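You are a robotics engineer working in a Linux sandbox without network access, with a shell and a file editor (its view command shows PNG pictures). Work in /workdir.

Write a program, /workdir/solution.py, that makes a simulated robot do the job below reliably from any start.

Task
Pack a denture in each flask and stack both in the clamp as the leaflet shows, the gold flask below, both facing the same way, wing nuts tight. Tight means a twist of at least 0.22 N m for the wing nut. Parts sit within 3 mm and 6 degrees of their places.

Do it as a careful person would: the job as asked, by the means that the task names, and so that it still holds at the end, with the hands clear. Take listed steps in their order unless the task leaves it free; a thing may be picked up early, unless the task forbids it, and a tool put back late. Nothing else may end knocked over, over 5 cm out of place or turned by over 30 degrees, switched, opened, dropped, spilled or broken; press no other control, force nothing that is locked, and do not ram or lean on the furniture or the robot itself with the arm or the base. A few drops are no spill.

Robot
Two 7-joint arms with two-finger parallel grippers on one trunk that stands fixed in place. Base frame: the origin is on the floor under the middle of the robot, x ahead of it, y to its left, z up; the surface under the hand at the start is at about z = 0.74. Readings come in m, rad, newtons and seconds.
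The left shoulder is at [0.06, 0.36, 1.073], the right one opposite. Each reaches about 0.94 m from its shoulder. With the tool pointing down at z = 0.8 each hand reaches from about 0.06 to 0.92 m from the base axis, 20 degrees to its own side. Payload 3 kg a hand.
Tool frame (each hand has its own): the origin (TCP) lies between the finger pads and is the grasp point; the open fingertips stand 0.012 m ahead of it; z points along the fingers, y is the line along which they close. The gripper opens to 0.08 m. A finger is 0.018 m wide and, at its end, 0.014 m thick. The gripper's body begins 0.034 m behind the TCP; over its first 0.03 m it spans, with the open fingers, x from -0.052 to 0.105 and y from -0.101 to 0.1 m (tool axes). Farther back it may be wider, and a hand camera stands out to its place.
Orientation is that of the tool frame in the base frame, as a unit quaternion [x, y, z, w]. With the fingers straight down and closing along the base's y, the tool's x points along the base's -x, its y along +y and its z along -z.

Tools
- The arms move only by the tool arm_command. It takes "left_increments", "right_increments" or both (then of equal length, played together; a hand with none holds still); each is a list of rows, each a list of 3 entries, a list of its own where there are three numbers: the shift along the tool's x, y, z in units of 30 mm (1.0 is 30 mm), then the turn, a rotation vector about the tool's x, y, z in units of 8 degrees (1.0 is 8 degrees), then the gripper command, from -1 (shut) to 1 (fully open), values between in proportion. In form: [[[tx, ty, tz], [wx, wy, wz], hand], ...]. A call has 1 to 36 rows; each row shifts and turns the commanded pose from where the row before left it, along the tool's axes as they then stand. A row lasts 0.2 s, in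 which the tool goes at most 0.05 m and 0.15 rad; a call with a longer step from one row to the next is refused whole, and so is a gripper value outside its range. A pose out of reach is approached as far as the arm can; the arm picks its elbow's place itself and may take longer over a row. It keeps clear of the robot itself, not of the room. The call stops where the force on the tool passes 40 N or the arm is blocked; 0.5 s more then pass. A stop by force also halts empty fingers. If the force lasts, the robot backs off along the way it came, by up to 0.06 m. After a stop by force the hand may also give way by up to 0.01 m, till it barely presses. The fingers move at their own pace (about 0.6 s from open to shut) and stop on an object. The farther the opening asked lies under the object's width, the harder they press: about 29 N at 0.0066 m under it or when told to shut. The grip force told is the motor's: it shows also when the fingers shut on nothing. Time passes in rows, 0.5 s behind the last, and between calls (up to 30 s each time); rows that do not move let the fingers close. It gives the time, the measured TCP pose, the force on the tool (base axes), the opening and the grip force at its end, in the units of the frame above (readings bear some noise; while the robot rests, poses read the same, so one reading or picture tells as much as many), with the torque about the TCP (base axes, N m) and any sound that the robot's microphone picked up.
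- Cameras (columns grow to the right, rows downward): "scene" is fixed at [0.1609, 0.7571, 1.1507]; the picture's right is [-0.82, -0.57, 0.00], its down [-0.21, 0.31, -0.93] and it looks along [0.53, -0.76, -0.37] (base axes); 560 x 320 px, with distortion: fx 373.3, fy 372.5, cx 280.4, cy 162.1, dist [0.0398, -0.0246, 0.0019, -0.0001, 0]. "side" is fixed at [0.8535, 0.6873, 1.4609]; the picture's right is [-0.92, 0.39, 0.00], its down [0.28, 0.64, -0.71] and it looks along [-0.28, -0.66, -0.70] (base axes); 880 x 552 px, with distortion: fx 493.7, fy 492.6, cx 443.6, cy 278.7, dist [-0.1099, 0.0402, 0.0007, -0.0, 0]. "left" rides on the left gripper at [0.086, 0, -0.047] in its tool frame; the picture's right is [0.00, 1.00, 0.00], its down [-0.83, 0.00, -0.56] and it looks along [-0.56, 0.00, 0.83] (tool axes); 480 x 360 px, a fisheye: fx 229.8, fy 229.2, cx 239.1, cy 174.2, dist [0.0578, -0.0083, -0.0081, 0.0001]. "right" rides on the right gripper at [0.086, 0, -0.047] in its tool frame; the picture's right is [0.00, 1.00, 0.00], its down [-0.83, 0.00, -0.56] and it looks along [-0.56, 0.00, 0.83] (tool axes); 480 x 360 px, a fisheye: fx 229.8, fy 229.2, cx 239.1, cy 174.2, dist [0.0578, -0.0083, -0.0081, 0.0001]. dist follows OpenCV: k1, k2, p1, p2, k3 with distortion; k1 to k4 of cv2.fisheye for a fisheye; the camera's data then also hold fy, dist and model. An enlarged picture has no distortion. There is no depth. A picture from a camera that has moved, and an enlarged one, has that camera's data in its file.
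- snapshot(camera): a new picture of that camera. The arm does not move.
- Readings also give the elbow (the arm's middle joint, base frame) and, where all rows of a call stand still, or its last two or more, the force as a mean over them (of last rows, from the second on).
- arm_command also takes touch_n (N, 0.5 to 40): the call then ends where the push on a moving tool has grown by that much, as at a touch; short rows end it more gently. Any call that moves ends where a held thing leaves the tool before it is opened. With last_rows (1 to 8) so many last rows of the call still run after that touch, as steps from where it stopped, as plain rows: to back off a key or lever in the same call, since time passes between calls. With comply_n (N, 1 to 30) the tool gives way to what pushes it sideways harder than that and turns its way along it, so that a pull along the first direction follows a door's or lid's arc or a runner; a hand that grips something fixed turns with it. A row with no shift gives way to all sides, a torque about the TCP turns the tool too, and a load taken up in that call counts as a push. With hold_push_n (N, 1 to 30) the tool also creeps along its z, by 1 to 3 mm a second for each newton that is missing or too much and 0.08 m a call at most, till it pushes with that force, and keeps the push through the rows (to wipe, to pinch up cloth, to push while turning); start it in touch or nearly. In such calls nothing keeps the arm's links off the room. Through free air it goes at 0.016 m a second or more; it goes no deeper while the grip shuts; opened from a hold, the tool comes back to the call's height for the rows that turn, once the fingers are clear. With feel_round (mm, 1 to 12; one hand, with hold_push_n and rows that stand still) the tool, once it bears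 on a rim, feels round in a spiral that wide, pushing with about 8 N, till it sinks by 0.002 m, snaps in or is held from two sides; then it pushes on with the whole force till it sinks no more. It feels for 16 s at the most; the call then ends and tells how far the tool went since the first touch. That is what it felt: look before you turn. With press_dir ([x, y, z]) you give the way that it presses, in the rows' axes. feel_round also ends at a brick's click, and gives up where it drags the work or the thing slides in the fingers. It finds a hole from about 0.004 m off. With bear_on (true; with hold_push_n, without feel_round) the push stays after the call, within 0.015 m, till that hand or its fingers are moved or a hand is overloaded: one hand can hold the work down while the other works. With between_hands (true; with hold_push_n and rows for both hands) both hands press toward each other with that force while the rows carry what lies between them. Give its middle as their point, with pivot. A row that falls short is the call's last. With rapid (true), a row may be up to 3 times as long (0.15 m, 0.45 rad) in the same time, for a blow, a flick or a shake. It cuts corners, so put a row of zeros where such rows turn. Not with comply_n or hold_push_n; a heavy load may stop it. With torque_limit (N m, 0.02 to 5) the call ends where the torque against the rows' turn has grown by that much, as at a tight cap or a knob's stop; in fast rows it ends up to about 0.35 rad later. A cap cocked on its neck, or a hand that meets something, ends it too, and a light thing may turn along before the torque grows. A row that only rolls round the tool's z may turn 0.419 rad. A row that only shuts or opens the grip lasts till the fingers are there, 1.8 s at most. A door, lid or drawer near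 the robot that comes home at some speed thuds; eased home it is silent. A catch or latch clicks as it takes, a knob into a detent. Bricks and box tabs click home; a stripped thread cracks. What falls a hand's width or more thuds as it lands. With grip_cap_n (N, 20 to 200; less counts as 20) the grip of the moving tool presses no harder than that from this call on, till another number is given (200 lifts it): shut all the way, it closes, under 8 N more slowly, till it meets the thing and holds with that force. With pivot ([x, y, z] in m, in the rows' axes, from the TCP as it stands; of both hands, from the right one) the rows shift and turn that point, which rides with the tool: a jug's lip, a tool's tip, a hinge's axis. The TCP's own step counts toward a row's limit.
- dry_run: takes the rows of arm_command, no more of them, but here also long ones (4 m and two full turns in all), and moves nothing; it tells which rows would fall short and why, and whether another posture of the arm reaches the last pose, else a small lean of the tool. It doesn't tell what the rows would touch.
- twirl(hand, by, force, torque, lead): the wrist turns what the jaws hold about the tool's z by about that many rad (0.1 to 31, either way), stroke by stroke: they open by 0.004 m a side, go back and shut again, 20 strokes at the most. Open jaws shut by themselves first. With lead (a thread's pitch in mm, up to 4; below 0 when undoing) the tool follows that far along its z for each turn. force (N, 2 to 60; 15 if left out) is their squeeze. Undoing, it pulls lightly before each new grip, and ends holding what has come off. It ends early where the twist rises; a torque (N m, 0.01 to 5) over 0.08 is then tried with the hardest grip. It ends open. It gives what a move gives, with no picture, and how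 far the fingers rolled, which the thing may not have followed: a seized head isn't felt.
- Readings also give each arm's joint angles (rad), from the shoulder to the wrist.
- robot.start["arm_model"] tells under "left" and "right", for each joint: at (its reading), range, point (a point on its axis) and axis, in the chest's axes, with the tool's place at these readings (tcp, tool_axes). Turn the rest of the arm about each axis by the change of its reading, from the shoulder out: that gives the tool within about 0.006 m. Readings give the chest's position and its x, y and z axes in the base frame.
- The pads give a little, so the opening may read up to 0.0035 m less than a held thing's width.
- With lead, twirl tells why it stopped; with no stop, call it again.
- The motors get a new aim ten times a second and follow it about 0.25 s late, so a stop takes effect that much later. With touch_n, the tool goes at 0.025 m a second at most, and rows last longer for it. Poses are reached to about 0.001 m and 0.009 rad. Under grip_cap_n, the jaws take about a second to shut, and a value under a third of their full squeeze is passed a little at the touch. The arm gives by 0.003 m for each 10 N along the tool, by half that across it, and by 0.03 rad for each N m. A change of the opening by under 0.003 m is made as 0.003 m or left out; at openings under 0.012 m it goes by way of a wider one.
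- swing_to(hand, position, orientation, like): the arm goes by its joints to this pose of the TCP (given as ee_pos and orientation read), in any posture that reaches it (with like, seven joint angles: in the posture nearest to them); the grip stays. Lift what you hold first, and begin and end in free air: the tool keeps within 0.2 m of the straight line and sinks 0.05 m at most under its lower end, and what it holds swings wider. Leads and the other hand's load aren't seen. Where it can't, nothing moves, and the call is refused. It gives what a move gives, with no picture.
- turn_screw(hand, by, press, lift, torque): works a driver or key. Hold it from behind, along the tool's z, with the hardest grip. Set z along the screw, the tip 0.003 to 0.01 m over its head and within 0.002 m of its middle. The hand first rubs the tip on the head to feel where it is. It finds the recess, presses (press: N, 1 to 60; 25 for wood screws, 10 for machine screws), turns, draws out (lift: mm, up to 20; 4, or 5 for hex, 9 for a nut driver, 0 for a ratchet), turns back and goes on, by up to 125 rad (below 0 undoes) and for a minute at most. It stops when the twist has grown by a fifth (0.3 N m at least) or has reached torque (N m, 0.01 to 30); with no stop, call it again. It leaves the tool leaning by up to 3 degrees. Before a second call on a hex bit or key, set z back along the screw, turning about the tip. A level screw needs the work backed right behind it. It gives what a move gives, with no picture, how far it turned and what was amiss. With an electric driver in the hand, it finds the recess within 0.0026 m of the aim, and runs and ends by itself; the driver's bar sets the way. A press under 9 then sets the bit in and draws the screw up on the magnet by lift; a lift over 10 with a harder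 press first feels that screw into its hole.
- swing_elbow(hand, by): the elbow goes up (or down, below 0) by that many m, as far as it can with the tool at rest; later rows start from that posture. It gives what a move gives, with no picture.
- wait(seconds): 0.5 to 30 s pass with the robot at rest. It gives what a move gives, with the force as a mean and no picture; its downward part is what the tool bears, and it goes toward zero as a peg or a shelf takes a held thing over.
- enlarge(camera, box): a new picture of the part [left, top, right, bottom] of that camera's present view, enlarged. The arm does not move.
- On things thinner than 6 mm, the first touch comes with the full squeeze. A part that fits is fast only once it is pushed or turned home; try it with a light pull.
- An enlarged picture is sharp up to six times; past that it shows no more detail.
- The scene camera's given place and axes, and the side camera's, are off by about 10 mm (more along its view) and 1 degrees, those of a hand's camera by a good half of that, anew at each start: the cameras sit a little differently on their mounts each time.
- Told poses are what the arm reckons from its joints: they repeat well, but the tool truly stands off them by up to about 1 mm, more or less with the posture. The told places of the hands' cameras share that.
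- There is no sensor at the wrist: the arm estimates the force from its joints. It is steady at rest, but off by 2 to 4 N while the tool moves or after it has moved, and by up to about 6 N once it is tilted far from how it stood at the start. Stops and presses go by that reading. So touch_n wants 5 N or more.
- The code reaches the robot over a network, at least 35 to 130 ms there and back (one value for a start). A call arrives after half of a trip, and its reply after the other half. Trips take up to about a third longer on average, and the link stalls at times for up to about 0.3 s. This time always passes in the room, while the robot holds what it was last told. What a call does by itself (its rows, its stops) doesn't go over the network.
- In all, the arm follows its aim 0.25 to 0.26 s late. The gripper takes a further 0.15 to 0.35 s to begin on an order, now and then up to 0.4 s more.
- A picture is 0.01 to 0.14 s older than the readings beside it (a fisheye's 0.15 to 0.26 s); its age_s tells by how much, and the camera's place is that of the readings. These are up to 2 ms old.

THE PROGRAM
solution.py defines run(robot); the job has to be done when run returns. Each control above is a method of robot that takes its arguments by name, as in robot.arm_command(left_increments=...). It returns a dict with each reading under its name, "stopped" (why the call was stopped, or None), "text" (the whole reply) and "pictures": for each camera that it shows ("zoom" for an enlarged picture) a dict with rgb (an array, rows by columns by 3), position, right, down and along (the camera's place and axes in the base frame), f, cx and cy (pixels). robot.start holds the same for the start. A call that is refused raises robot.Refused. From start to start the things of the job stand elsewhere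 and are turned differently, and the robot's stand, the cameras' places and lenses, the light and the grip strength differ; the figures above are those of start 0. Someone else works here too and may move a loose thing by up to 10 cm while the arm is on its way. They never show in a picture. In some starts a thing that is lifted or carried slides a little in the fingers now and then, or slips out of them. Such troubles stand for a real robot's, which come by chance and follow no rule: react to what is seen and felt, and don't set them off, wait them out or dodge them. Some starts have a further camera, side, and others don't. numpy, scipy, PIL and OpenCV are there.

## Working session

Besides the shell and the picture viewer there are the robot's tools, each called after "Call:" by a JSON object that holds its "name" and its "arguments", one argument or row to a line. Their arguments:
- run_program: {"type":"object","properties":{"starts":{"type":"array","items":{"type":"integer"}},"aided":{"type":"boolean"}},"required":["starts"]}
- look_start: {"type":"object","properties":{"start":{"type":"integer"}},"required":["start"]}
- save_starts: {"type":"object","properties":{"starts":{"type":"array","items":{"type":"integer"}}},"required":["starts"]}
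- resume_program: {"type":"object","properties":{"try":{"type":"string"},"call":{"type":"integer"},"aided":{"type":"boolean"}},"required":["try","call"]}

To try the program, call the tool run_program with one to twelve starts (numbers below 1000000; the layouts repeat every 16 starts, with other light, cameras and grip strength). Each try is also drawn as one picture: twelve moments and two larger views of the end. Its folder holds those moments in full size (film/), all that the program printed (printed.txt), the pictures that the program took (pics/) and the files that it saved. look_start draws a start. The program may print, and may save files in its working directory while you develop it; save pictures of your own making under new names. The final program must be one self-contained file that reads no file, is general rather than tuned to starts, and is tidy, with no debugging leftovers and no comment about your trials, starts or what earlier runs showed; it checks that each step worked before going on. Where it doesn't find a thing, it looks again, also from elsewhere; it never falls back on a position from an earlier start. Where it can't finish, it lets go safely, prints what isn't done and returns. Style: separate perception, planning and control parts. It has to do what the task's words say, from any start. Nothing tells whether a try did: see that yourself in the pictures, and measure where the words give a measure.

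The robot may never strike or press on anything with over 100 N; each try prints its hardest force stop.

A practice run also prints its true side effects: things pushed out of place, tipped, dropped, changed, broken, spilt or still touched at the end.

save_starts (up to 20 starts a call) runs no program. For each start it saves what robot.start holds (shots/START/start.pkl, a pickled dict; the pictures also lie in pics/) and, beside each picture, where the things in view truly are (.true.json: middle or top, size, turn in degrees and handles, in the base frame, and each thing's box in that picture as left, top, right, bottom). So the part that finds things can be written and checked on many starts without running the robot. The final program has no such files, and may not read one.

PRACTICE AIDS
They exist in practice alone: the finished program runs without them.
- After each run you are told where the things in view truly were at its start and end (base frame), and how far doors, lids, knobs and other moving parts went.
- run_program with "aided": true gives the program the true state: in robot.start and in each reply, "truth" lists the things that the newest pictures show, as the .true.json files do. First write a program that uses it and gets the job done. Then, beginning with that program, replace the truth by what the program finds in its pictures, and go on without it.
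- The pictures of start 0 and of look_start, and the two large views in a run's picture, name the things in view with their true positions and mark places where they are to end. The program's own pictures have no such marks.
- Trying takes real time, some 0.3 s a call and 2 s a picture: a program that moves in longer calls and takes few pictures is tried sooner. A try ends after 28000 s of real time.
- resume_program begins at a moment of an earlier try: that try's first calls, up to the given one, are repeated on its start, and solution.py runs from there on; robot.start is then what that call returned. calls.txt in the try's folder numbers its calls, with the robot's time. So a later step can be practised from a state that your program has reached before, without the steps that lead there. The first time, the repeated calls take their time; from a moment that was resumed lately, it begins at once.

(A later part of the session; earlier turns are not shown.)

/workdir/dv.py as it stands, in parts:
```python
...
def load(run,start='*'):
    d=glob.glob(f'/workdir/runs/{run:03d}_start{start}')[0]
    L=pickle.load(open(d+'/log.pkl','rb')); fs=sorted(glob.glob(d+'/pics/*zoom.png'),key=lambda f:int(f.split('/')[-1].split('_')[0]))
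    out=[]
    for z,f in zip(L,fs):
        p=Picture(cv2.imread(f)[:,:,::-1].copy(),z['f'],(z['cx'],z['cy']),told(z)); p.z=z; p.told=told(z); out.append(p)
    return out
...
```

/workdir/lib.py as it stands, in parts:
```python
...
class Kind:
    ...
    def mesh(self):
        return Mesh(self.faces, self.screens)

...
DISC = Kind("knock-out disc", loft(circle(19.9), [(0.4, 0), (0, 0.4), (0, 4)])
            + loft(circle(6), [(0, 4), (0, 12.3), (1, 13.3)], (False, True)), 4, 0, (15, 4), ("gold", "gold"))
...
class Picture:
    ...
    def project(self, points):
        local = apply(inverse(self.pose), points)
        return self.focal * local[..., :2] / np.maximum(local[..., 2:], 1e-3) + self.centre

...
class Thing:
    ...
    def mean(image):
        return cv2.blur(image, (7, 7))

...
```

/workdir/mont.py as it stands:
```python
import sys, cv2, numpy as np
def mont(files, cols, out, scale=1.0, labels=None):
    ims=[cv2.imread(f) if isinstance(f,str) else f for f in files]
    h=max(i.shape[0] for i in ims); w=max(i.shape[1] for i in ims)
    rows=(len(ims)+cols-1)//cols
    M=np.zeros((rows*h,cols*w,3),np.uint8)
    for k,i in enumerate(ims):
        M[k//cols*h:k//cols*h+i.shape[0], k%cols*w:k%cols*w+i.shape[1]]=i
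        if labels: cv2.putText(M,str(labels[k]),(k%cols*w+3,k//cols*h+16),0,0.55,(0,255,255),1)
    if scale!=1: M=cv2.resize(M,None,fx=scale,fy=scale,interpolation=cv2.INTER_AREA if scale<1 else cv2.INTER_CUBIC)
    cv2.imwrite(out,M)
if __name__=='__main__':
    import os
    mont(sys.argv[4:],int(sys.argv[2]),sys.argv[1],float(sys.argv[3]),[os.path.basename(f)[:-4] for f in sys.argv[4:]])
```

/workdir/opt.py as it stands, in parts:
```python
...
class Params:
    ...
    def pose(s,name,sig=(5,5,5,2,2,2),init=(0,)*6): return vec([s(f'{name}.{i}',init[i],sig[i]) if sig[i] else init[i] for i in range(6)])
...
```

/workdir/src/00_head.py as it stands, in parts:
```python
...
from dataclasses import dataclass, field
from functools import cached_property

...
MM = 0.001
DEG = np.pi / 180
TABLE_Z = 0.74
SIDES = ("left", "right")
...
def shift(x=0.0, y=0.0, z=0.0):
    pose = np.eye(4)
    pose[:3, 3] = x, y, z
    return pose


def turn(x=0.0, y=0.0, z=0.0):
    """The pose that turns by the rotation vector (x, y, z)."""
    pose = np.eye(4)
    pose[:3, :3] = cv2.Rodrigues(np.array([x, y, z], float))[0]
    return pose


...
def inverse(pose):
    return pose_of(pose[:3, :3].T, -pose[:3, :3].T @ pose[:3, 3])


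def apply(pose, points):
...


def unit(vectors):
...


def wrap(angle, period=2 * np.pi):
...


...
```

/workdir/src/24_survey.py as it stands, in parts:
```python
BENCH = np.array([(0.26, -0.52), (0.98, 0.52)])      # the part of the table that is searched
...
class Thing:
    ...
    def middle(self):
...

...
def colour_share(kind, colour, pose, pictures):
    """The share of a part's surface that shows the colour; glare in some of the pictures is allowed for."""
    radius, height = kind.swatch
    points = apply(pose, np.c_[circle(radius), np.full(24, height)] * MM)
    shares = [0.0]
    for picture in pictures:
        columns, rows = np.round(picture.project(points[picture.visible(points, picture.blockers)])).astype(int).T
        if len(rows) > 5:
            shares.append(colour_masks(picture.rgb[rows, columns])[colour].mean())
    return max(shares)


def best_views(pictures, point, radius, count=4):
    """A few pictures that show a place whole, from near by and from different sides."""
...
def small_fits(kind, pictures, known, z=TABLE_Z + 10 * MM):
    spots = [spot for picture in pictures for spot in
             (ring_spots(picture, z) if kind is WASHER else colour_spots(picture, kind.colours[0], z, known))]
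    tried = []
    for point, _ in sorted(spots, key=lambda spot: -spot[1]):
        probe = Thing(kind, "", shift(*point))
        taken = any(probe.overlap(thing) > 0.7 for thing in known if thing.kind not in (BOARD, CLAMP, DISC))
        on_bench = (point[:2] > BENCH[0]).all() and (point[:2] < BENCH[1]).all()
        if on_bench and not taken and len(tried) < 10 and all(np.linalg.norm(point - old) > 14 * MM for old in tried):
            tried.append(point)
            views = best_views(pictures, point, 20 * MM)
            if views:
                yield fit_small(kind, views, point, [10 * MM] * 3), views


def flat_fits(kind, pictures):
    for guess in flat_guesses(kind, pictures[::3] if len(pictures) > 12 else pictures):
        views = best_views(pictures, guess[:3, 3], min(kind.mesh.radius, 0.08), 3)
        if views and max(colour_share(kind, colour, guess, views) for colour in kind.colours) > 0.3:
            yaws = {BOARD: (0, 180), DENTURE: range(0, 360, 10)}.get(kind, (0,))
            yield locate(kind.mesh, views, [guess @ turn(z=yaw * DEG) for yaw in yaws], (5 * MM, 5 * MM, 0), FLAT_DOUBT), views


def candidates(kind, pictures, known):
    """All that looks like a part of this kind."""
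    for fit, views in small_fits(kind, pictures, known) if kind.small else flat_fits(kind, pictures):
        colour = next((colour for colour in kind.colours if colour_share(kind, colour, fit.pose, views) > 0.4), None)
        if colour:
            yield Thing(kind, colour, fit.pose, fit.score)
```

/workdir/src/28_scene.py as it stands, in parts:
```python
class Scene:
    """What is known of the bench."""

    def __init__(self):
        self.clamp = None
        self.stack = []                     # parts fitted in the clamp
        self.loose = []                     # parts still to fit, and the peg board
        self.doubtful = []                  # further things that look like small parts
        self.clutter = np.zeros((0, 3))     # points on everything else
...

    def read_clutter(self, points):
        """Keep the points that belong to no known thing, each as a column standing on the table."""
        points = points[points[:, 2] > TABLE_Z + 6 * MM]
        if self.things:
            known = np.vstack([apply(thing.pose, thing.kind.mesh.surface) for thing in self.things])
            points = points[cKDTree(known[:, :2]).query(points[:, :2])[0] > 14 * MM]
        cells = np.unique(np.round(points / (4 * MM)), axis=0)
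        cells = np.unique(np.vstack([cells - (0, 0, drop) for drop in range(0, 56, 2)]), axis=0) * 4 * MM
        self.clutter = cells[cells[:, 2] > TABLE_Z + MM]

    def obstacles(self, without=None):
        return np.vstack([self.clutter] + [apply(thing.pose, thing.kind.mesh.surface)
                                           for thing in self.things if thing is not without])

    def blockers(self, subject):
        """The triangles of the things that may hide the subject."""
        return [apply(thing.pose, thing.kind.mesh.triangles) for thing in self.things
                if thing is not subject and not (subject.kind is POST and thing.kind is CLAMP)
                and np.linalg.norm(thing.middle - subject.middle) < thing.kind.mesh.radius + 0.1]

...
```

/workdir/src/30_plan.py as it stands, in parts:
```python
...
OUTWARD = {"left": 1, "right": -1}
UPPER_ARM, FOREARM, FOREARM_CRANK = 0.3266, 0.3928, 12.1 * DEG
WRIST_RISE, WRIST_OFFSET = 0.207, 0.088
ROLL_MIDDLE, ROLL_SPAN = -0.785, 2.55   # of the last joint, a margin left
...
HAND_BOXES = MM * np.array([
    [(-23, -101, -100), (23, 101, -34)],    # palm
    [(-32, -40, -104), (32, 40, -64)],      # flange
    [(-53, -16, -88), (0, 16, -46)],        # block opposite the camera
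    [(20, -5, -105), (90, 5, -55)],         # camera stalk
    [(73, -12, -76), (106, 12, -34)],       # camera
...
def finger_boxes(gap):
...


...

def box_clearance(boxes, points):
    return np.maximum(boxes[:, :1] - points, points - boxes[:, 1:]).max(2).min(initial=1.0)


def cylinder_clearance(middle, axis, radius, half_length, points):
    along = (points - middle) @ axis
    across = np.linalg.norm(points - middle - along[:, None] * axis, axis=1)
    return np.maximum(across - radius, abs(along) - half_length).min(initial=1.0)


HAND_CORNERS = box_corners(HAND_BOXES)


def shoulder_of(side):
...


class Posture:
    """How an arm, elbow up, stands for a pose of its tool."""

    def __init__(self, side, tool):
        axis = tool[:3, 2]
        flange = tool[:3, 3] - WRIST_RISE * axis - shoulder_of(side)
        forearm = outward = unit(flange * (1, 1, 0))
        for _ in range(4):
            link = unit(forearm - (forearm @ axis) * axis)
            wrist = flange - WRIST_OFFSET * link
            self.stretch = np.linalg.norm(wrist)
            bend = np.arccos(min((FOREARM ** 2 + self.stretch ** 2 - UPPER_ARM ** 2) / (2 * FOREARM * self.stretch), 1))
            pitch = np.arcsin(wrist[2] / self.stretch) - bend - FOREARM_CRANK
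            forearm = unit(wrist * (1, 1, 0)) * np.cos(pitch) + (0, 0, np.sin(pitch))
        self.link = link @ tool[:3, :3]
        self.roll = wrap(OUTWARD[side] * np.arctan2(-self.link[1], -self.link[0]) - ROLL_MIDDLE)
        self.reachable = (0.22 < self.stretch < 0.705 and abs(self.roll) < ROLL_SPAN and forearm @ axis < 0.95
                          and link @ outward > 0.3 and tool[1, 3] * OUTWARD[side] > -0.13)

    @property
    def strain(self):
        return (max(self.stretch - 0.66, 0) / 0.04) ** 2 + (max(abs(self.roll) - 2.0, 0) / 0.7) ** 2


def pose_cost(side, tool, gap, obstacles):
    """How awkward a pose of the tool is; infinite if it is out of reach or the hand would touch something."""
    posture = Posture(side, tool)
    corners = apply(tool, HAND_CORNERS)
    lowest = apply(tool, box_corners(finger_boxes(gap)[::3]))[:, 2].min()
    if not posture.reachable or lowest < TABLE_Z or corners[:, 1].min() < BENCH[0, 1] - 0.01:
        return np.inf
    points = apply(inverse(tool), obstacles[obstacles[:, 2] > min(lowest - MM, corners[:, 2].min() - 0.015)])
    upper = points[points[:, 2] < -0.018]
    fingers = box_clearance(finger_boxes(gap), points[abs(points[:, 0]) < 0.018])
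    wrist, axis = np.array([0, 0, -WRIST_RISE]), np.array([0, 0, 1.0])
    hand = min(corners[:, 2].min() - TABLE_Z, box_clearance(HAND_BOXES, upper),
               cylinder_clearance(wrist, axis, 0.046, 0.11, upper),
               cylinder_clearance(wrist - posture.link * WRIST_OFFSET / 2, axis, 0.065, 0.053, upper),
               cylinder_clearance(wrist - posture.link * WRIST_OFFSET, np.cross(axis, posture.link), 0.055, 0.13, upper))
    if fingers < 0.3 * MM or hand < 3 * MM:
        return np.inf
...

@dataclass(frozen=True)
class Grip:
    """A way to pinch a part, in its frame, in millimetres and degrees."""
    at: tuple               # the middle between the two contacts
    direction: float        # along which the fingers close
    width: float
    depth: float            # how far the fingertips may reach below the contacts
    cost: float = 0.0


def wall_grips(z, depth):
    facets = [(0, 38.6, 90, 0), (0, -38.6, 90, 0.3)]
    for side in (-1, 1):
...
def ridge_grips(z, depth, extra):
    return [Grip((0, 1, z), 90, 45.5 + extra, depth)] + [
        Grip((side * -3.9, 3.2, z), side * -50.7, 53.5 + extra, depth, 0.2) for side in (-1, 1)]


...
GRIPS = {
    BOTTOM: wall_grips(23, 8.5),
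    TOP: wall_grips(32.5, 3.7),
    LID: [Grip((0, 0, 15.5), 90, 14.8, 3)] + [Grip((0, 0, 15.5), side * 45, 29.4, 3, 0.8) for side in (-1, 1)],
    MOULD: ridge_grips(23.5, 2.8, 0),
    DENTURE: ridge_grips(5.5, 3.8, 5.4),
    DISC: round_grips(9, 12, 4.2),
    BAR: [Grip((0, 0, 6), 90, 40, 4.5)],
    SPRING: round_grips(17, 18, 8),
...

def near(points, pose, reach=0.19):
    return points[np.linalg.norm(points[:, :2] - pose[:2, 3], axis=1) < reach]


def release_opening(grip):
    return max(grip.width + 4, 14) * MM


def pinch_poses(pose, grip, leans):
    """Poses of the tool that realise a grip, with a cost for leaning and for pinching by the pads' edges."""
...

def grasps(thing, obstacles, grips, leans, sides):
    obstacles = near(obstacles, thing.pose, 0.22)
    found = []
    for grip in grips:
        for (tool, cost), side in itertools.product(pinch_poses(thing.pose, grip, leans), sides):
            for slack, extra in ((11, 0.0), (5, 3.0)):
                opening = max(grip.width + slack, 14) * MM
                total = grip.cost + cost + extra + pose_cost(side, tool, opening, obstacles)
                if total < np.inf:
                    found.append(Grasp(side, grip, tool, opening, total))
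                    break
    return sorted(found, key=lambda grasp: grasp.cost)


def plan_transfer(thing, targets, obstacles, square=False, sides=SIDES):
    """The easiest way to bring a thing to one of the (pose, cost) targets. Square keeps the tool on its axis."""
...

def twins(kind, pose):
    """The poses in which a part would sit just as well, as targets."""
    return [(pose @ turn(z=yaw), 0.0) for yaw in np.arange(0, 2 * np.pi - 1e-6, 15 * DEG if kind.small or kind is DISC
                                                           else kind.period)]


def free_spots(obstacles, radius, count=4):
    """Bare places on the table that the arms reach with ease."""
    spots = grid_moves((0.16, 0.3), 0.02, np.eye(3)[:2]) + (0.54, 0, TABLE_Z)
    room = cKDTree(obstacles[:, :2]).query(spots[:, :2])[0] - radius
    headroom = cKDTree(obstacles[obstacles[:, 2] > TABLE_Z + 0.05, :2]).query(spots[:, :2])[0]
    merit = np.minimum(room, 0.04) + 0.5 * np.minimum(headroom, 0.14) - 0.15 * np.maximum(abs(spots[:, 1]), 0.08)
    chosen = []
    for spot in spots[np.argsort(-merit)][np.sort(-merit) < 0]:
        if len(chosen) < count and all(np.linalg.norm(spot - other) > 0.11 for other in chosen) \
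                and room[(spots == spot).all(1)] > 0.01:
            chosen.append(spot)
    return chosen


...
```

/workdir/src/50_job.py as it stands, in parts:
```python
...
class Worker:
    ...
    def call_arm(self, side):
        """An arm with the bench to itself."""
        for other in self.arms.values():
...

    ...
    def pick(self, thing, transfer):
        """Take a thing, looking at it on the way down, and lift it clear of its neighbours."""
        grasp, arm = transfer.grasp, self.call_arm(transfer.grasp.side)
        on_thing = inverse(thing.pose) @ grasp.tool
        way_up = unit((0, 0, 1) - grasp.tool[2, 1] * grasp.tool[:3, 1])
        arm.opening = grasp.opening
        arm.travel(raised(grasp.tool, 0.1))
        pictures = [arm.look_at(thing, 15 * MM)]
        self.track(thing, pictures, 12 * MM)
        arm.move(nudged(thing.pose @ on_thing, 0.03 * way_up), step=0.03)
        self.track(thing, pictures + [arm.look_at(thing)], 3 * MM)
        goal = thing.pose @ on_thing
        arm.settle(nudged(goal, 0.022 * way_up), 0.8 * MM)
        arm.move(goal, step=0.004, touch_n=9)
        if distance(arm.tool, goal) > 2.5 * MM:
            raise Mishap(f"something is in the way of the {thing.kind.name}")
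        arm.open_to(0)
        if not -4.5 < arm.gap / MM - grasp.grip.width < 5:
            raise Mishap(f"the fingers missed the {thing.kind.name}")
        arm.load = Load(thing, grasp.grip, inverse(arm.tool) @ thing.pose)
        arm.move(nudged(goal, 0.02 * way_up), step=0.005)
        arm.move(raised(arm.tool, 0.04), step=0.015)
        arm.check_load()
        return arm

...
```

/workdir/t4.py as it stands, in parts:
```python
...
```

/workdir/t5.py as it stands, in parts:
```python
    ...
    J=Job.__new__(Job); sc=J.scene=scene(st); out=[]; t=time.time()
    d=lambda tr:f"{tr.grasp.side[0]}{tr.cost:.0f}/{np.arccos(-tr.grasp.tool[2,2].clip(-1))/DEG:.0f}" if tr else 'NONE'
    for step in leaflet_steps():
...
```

```bash
cd /workdir && cat > ed.py <<'E'
def sub(f,a,b,n=1):
    f='/workdir/src/'+f; s=open(f).read(); assert s.count(a)>=1,(f,a[:60]); assert n==0 or s.count(a)==n,(f,a[:60],s.count(a)); open(f,'w').write(s.replace(a,b))
def span(f,a,b,new):
    f='/workdir/src/'+f; s=open(f).read(); i=s.index(a); j=s.index(b,i+1) if b else len(s); open(f,'w').write(s[:i]+new+s[j:])
E
python - <<'E'
from ed import *
span('30_plan.py','def box_clearance','HAND_CORNERS','''def box_clearance(boxes, points):
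    """The least distance of points (one in each column) from any of the boxes."""
    return (abs(points - boxes.mean(1)[..., None]) - np.ptp(boxes, axis=1)[..., None] / 2).max(1).min(initial=1.0)


def cylinder_clearance(middle, axis, radius, half_length, points):
    points = points - middle[:, None]
    along = axis @ points
    return np.maximum(np.sqrt(abs((points ** 2).sum(0) - along ** 2)) - radius, abs(along) - half_length).min(initial=1.0)


''')
span('30_plan.py','class Posture','@dataclass(frozen=True)','''class Posture:
    """How an arm, elbow up, stands for a pose of its tool."""

    def __init__(self, side, tool):
        axis = tool[:3, 2]
        flange = tool[:3, 3] - WRIST_RISE * axis - shoulder_of(side)
        outward, pitch = unit(flange * (1, 1, 0)), -0.6
        for _ in range(3):
            ahead = outward + (0, 0, np.tan(max(pitch, -1.0)))
            link = unit(ahead - (ahead @ axis) * axis)
            wrist = flange - WRIST_OFFSET * link
            stretch, outward = np.linalg.norm(wrist), unit(wrist * (1, 1, 0))
            bend = np.arccos(min((FOREARM ** 2 + stretch ** 2 - UPPER_ARM ** 2) / (2 * FOREARM * stretch), 1))
            pitch = np.arcsin(wrist[2] / stretch) - bend - FOREARM_CRANK
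        self.link = link @ tool[:3, :3]
        self.forearm = (outward * np.cos(pitch) + (0, 0, np.sin(pitch))) @ tool[:3, :3]
        roll = abs(wrap(OUTWARD[side] * np.arctan2(-self.link[1], -self.link[0]) - ROLL_MIDDLE))
        kink = self.forearm @ self.link
        sideways = abs(outward[0] * axis[1] - outward[1] * axis[0])
        self.reachable = 0.22 < stretch < 0.708 and roll < ROLL_SPAN and kink > -0.42 and tool[1, 3] * OUTWARD[side] > -0.14
        self.strain = ((max(stretch - 0.66, 0) / 0.04) ** 2 + (max(roll - 2.0, 0) / 0.7) ** 2
                       + 12 * sideways * max(0.5 - kink, 0) + 3 * max(-tool[1, 3] * OUTWARD[side], 0))

    def clearance(self, points):
        """The least distance of points, given in the tool frame, from the wrist and the forearm."""
        axis, hinge = np.array([0, 0, 1.0]), np.array([-self.link[1], self.link[0], 0])
        flange = -WRIST_RISE * axis
        wrist = flange - WRIST_OFFSET * self.link
        solids = [(flange, axis, 0.045, 0.11), ((flange + wrist) / 2, axis, 0.05, 0.052), (wrist, hinge, 0.054, 0.11)]
        solids += [(wrist - 0.15 * self.forearm + aside * hinge, self.forearm, radius, 0.15)
                   for aside, radius in ((0, 0.057), (-0.075, 0.048), (0.075, 0.048))]
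        return min(cylinder_clearance(*solid, points) for solid in solids) if points.size else 1.0


class Surroundings:
    """The obstacles that matter to a hand at work near a point."""

    def __init__(self, obstacles, point):
        apart, height = np.linalg.norm(obstacles[:, :2] - point[:2], axis=1), obstacles[:, 2] - TABLE_Z
        self.close = obstacles[apart < 0.085]
        self.near = obstacles[(apart < 0.2) & (height > 0.008)]
        self.tall = obstacles[(apart < 0.5) & (height > 0.07)]
        self.costs = {}

    def cost(self, side, tool, gap):
        """How awkward a pose of the tool is; infinite if it is out of reach or the arm would touch something."""
        key = side, gap, *np.round(tool.ravel(), 4)
        if key not in self.costs:
            self.costs[key] = self.assess(Posture(side, tool), tool, finger_boxes(gap))
        return self.costs[key]

    def assess(self, posture, tool, fingers):
        def local(points, above=0.0):
            return np.ascontiguousarray(apply(inverse(tool), points[points[:, 2] > above]).T)

        _, rightmost, hand_z = apply(tool, HAND_CORNERS).min(0)
        finger_z = tool[2, 3] + (fingers * tool[2, :3]).min(1).sum(1).min()
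        if not posture.reachable or min(finger_z, hand_z) < TABLE_Z or rightmost < BENCH[0, 1] - 0.01:
            return np.inf
        finger_room = box_clearance(fingers, local(self.close, finger_z - 0.5 * MM))
        if finger_room < 0.3 * MM:
            return np.inf
        room = min(hand_z - TABLE_Z, box_clearance(HAND_BOXES, local(self.near, hand_z - 0.014)),
                   posture.clearance(local(self.tall)))
        if room < 2.5 * MM:
            return np.inf
        return (posture.strain + 4 * max(1 - finger_room / 0.005, 0) ** 2 + 6 * max(1 - room / 0.014, 0) ** 2
                + 4 * max(-tool[2, 0], 0))


''')
sub('30_plan.py',"return [Grip((0, 1, z), 90, 45.5 + extra, depth)] + [","return [Grip((0, 1, z), 90, 45.5 + extra, depth), Grip((0, 8, z), 0, 51 + extra, depth, 0.3)] + [")
sub('30_plan.py',"BAR: [Grip((0, 0, 6), 90, 40, 4.5)],","BAR: [Grip((x, 0, 6), 90, 40, 4.5, (x / 18) ** 2) for x in (0, -15, 15, -30, 30)],")
span('30_plan.py','def near(points','def release_opening','')
span('30_plan.py','def grasps(thing','def twins','''def plan_transfer(thing, targets, obstacles, square=False):
    """The easiest way to bring a thing to one of the (pose, cost) targets. Square keeps the tool on its axis."""
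    grips, leans = (GRIPS[thing.kind][:1], (0,)) if square else (GRIPS[thing.kind], (0, -10, 10, -22, 22, -35, 35, -50, 50))
    choices = [(grip.cost + cost + extra, grip, tool, max(grip.width + slack, 14) * MM) for grip in grips
               for tool, cost in pinch_poses(thing.pose, grip, leans) for slack, extra in ((10, 0.0), (5, 2.5))]
    origin = Surroundings(obstacles, thing.middle)
    around = cache(lambda x, y: Surroundings(obstacles, (x, y)))
    best, best_cost = None, np.inf
    for least, grip, tool, opening in sorted(choices, key=lambda choice: choice[0]):
        if least > best_cost - 0.3:
            break
        on_thing = inverse(thing.pose) @ tool
        for side in SIDES:
            taking = least + origin.cost(side, tool, opening)
            for target, cost in targets:
                if taking + cost < best_cost:
                    cost += taking + around(*target[:2, 3]).cost(side, target @ on_thing, release_opening(grip))
                    if cost < best_cost:
                        best, best_cost = Transfer(side, grip, tool, opening, target, cost), cost
    return best


''')
span('30_plan.py','@dataclass\nclass Grasp','def release_opening','''@dataclass
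class Transfer:
    """How a part is taken, and the pose to which it can then be brought."""
    side: str
    grip: Grip
    tool: np.ndarray
    opening: float
    target: np.ndarray
    cost: float


''')
span('30_plan.py','def twins','def free_spots','''def twins(kind, pose):
    """The poses in which a part may be let go for a seat, with costs. A disc drops flat from a slant."""
    slants = (0, -7, 7, -13, 13) if kind is DISC else (0,)
    return [(pose @ shift(z=20 * MM * abs(np.sin(slant * DEG))) @ turn(x=slant * DEG) @ turn(z=yaw), abs(slant) / 4)
            for slant in slants for yaw in np.arange(0, 2 * np.pi - 1e-6, kind.period or 15 * DEG)]


''')
sub('00_head.py','import cached_property','import cache, cached_property')
span('28_scene.py','    def read_clutter','    def blockers','''    def read_clutter(self, points):
        """Keep the points that belong to no known thing."""
        points = points[points[:, 2] > TABLE_Z + 6 * MM]
        if self.things:
            known = np.vstack([apply(thing.pose, thing.kind.mesh.surface) for thing in self.things])
            points = points[cKDTree(known[:, :2]).query(points[:, :2])[0] > 14 * MM]
        self.clutter = highest(points, 5 * MM)

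    def obstacles(self, without=None):
        """Points on top of everything, and columns under the high ones."""
        tops = highest(np.vstack([self.clutter] + [apply(thing.pose, thing.kind.mesh.surface)
                                                   for thing in self.things if thing is not without]), 3 * MM)
        columns = (highest(tops, 6 * MM)[:, None] - np.outer(np.arange(1, 16), (0, 0, 0.014))).reshape(-1, 3)
        return np.vstack([tops, columns[columns[:, 2] > TABLE_Z + 0.008]])

''')
sub('28_scene.py','class Scene:','''def highest(points, cell):
    """The highest of the points in each square of a grid."""
    points = points[np.argsort(-points[:, 2], kind="stable")]
    return points[np.unique(np.round(points[:, :2] / cell) @ (1e4, 1), return_index=True)[1]]


class Scene:''')
sub('24_survey.py',"colour_share(kind, colour, guess, views)","colour_share(kind, colour, guess, pictures)")
sub('24_survey.py',"colour_share(kind, colour, fit.pose, views)","colour_share(kind, colour, fit.pose, pictures)")
sub('24_survey.py',"[10 * MM] * 3), views","[10 * MM] * 3)")
sub('24_survey.py',"FLAT_DOUBT), views","FLAT_DOUBT)")
sub('24_survey.py',"for fit, views in small_fits","for fit in small_fits")
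sub('24_survey.py',"    for picture in pictures:\n        columns, rows = np.round(picture.project(points[","    for picture in best_views(pictures, pose[:3, 3], 0.02, 6):\n        columns, rows = np.round(picture.project(points[")
sub('50_job.py',"        grasp, arm = transfer.grasp, self.call_arm(transfer.grasp.side)\n","        arm = self.call_arm(transfer.side)\n")
sub('50_job.py',"grasp.","transfer.",0)
E
sed -i 's/tr.grasp\./tr./g' t5.py; ./build.sh
export OMP_NUM_THREADS=1 OPENBLAS_NUM_THREADS=1; (python t4.py 1 | cut -c1-60; timeout 400 python t5.py 10 11 12 13 14 15 1) > tmp/o1 2>&1 & timeout 450 python t5.py 0 2 3 4 5 6 7 8 9; wait; cat tmp/o1
```

```text
0 3s den:Dr3/0>r1/0 bar:Dl10/35>r2/0 nut:Dr3/0>l1/0
2 2s dis:r6/0 lid:l6/0 dis:Rl2/10 l1/0 spr:r8/50 nut:Dr3/22>r1/0 nut:Dl2/0>l3/0
3 3s dis:r6/0 den:l11/50 bar:l9/22 nut:Dl4/35>r1/0
4 2s dis:Rr4/7 r1/0 bar:DNONE>NONE nut:Dr7/22>l1/0
5 3s dis:Rr10/31 r1/0 bar:DNONE>NONE nut:Dl4/35>l1/0
6 4s dis:r6/0 den:l9/35 bar:Dl17/50>r2/0 was:DNONE>NONE was:DNONE>NONE
7 3s bar:Dr13/50>r1/0 was:DNONE>NONE nut:DNONE>NONE
8 4s dis:r7/35 den:l13/50 dis:Rl5/12 l2/0 den:Dr3/22>r1/0 bar:Dl7/35>l1/0
9 3s bar:DNONE>NONE
1 33s n=14 min=0.00 err [1.5 0.4] sp0.88(0.52,-0.12,0)t0 sp0
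10 2s den:l6/0 den:Dr3/22>r1/0 nut:Dr4/35>r1/0
11 5s dis:r8/0 bar:Dl8/35>r2/0 nut:Dr3/22>r1/0 nut:Dl4/10>r1/0
12 3s den:Dr1/0>l2/0 bar:DNONE>NONE nut:Dr2/0>l1/0
13 5s den:DNONE>NONE bar:DNONE>NONE spr:DNONE>NONE spr:DNONE>NONE was:DNONE>NONE nut:DNONE>NONE
14 3s dis:l8/22 den:r15/50 dis:r9/22 was:r6/35
15 4s dis:l7/10 bar:DNONE>NONE spr:r14/35 was:DNONE>NONE nut:DNONE>NONE
1 3s bar:DNONE>NONE was:DNONE>NONE nut:Dr2/10>r1/0 nut:Dr3/22>l1/0
```

```bash
cd /workdir
ls runs/010_start13/film | head -20; python - <<'E'
from dv import *
s=pickle.load(open('shots/0/start.pkl','rb'))
for side in SIDES:
    m=s['arm_model'][side]
    for j in (m['joints'] if 'joints' in m else m): print(side,j)
fs=[f'shots/{i}/pics/000_side.png' for i in range(16) if glob.glob(f'shots/{i}/pics/000_side.png')]
F=sorted(glob.glob('runs/009_start13/film/*'))
mont([cv2.resize(cv2.imread(f),(640,400)) for f in [F[3],F[4],F[9],F[10]]],2,'tmp/a.png')
E
```

```text
00_0s.png
01_6s.png
02_11s.png
03_16s.png
04_22s.png
05_28s.png
06_28s.png
07_34s.png
08_39s.png
09_44s.png
10_50s.png
11_51s.png
left at
left range
left point
left axis
left slides
left tcp
left tool_axes
right at
right range
right point
right axis
right slides
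right tcp
right tool_axes
```

View /workdir/tmp/a.png

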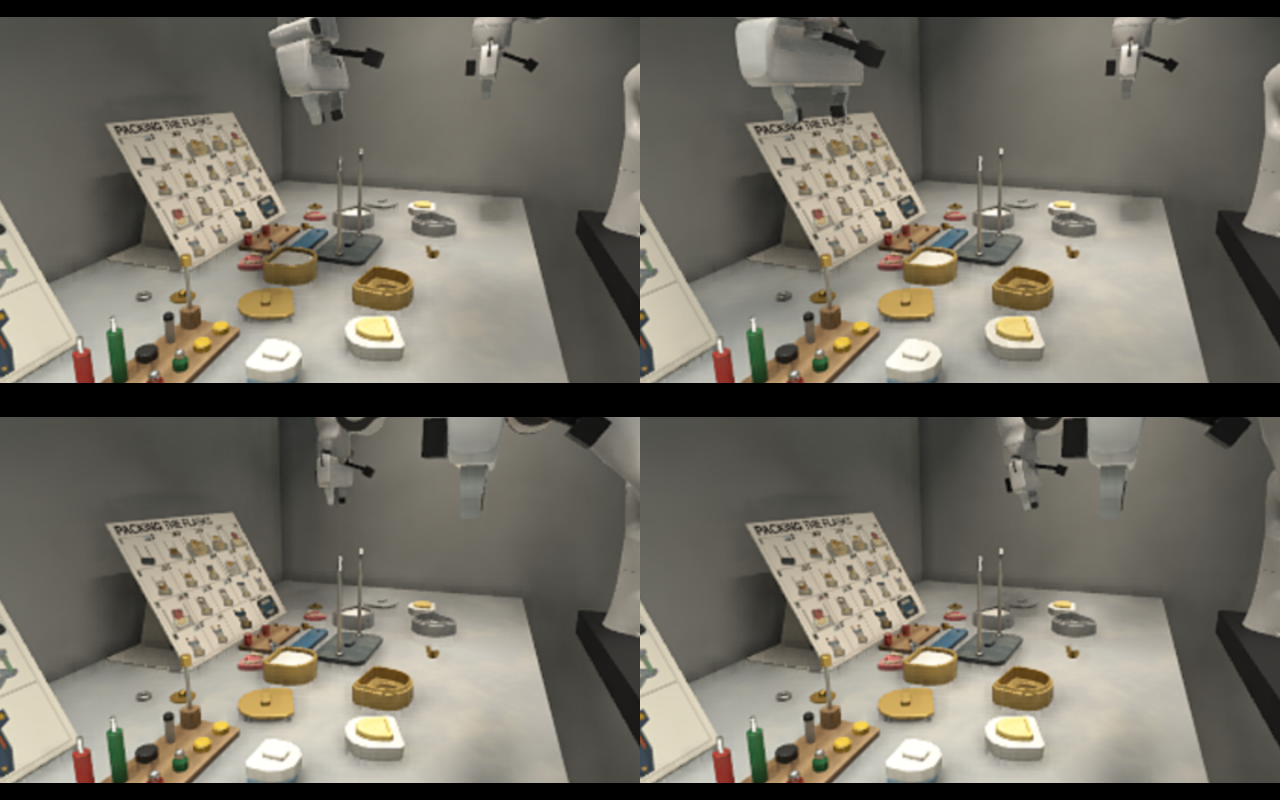

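```bash
cd /workdir && ls && wc -l src/*.py && cat build.sh
```

```text
ba.py
build.sh
calall.py
dev
dv.py
ed.py
fitfinger.py
fitparts.py
fitsmall.py
gauge.py
lib.py
mont.py
opt.py
pics
runs
shots
solution.py
src
start0
t1.py
t2.py
t3.py
t4.py
t5.py
t6.py
tmp
   91 src/00_head.py
   88 src/10_mesh.py
  114 src/15_shapes.py
  241 src/20_vision.py
   22 src/22_camera.py
  197 src/24_survey.py
   31 src/26_stereo.py
   85 src/28_scene.py
  291 src/30_plan.py
  164 src/40_arm.py
  240 src/50_job.py
 1564 total
#!/bin/bash
cd /workdir; cat src/*.py > lib.py
```

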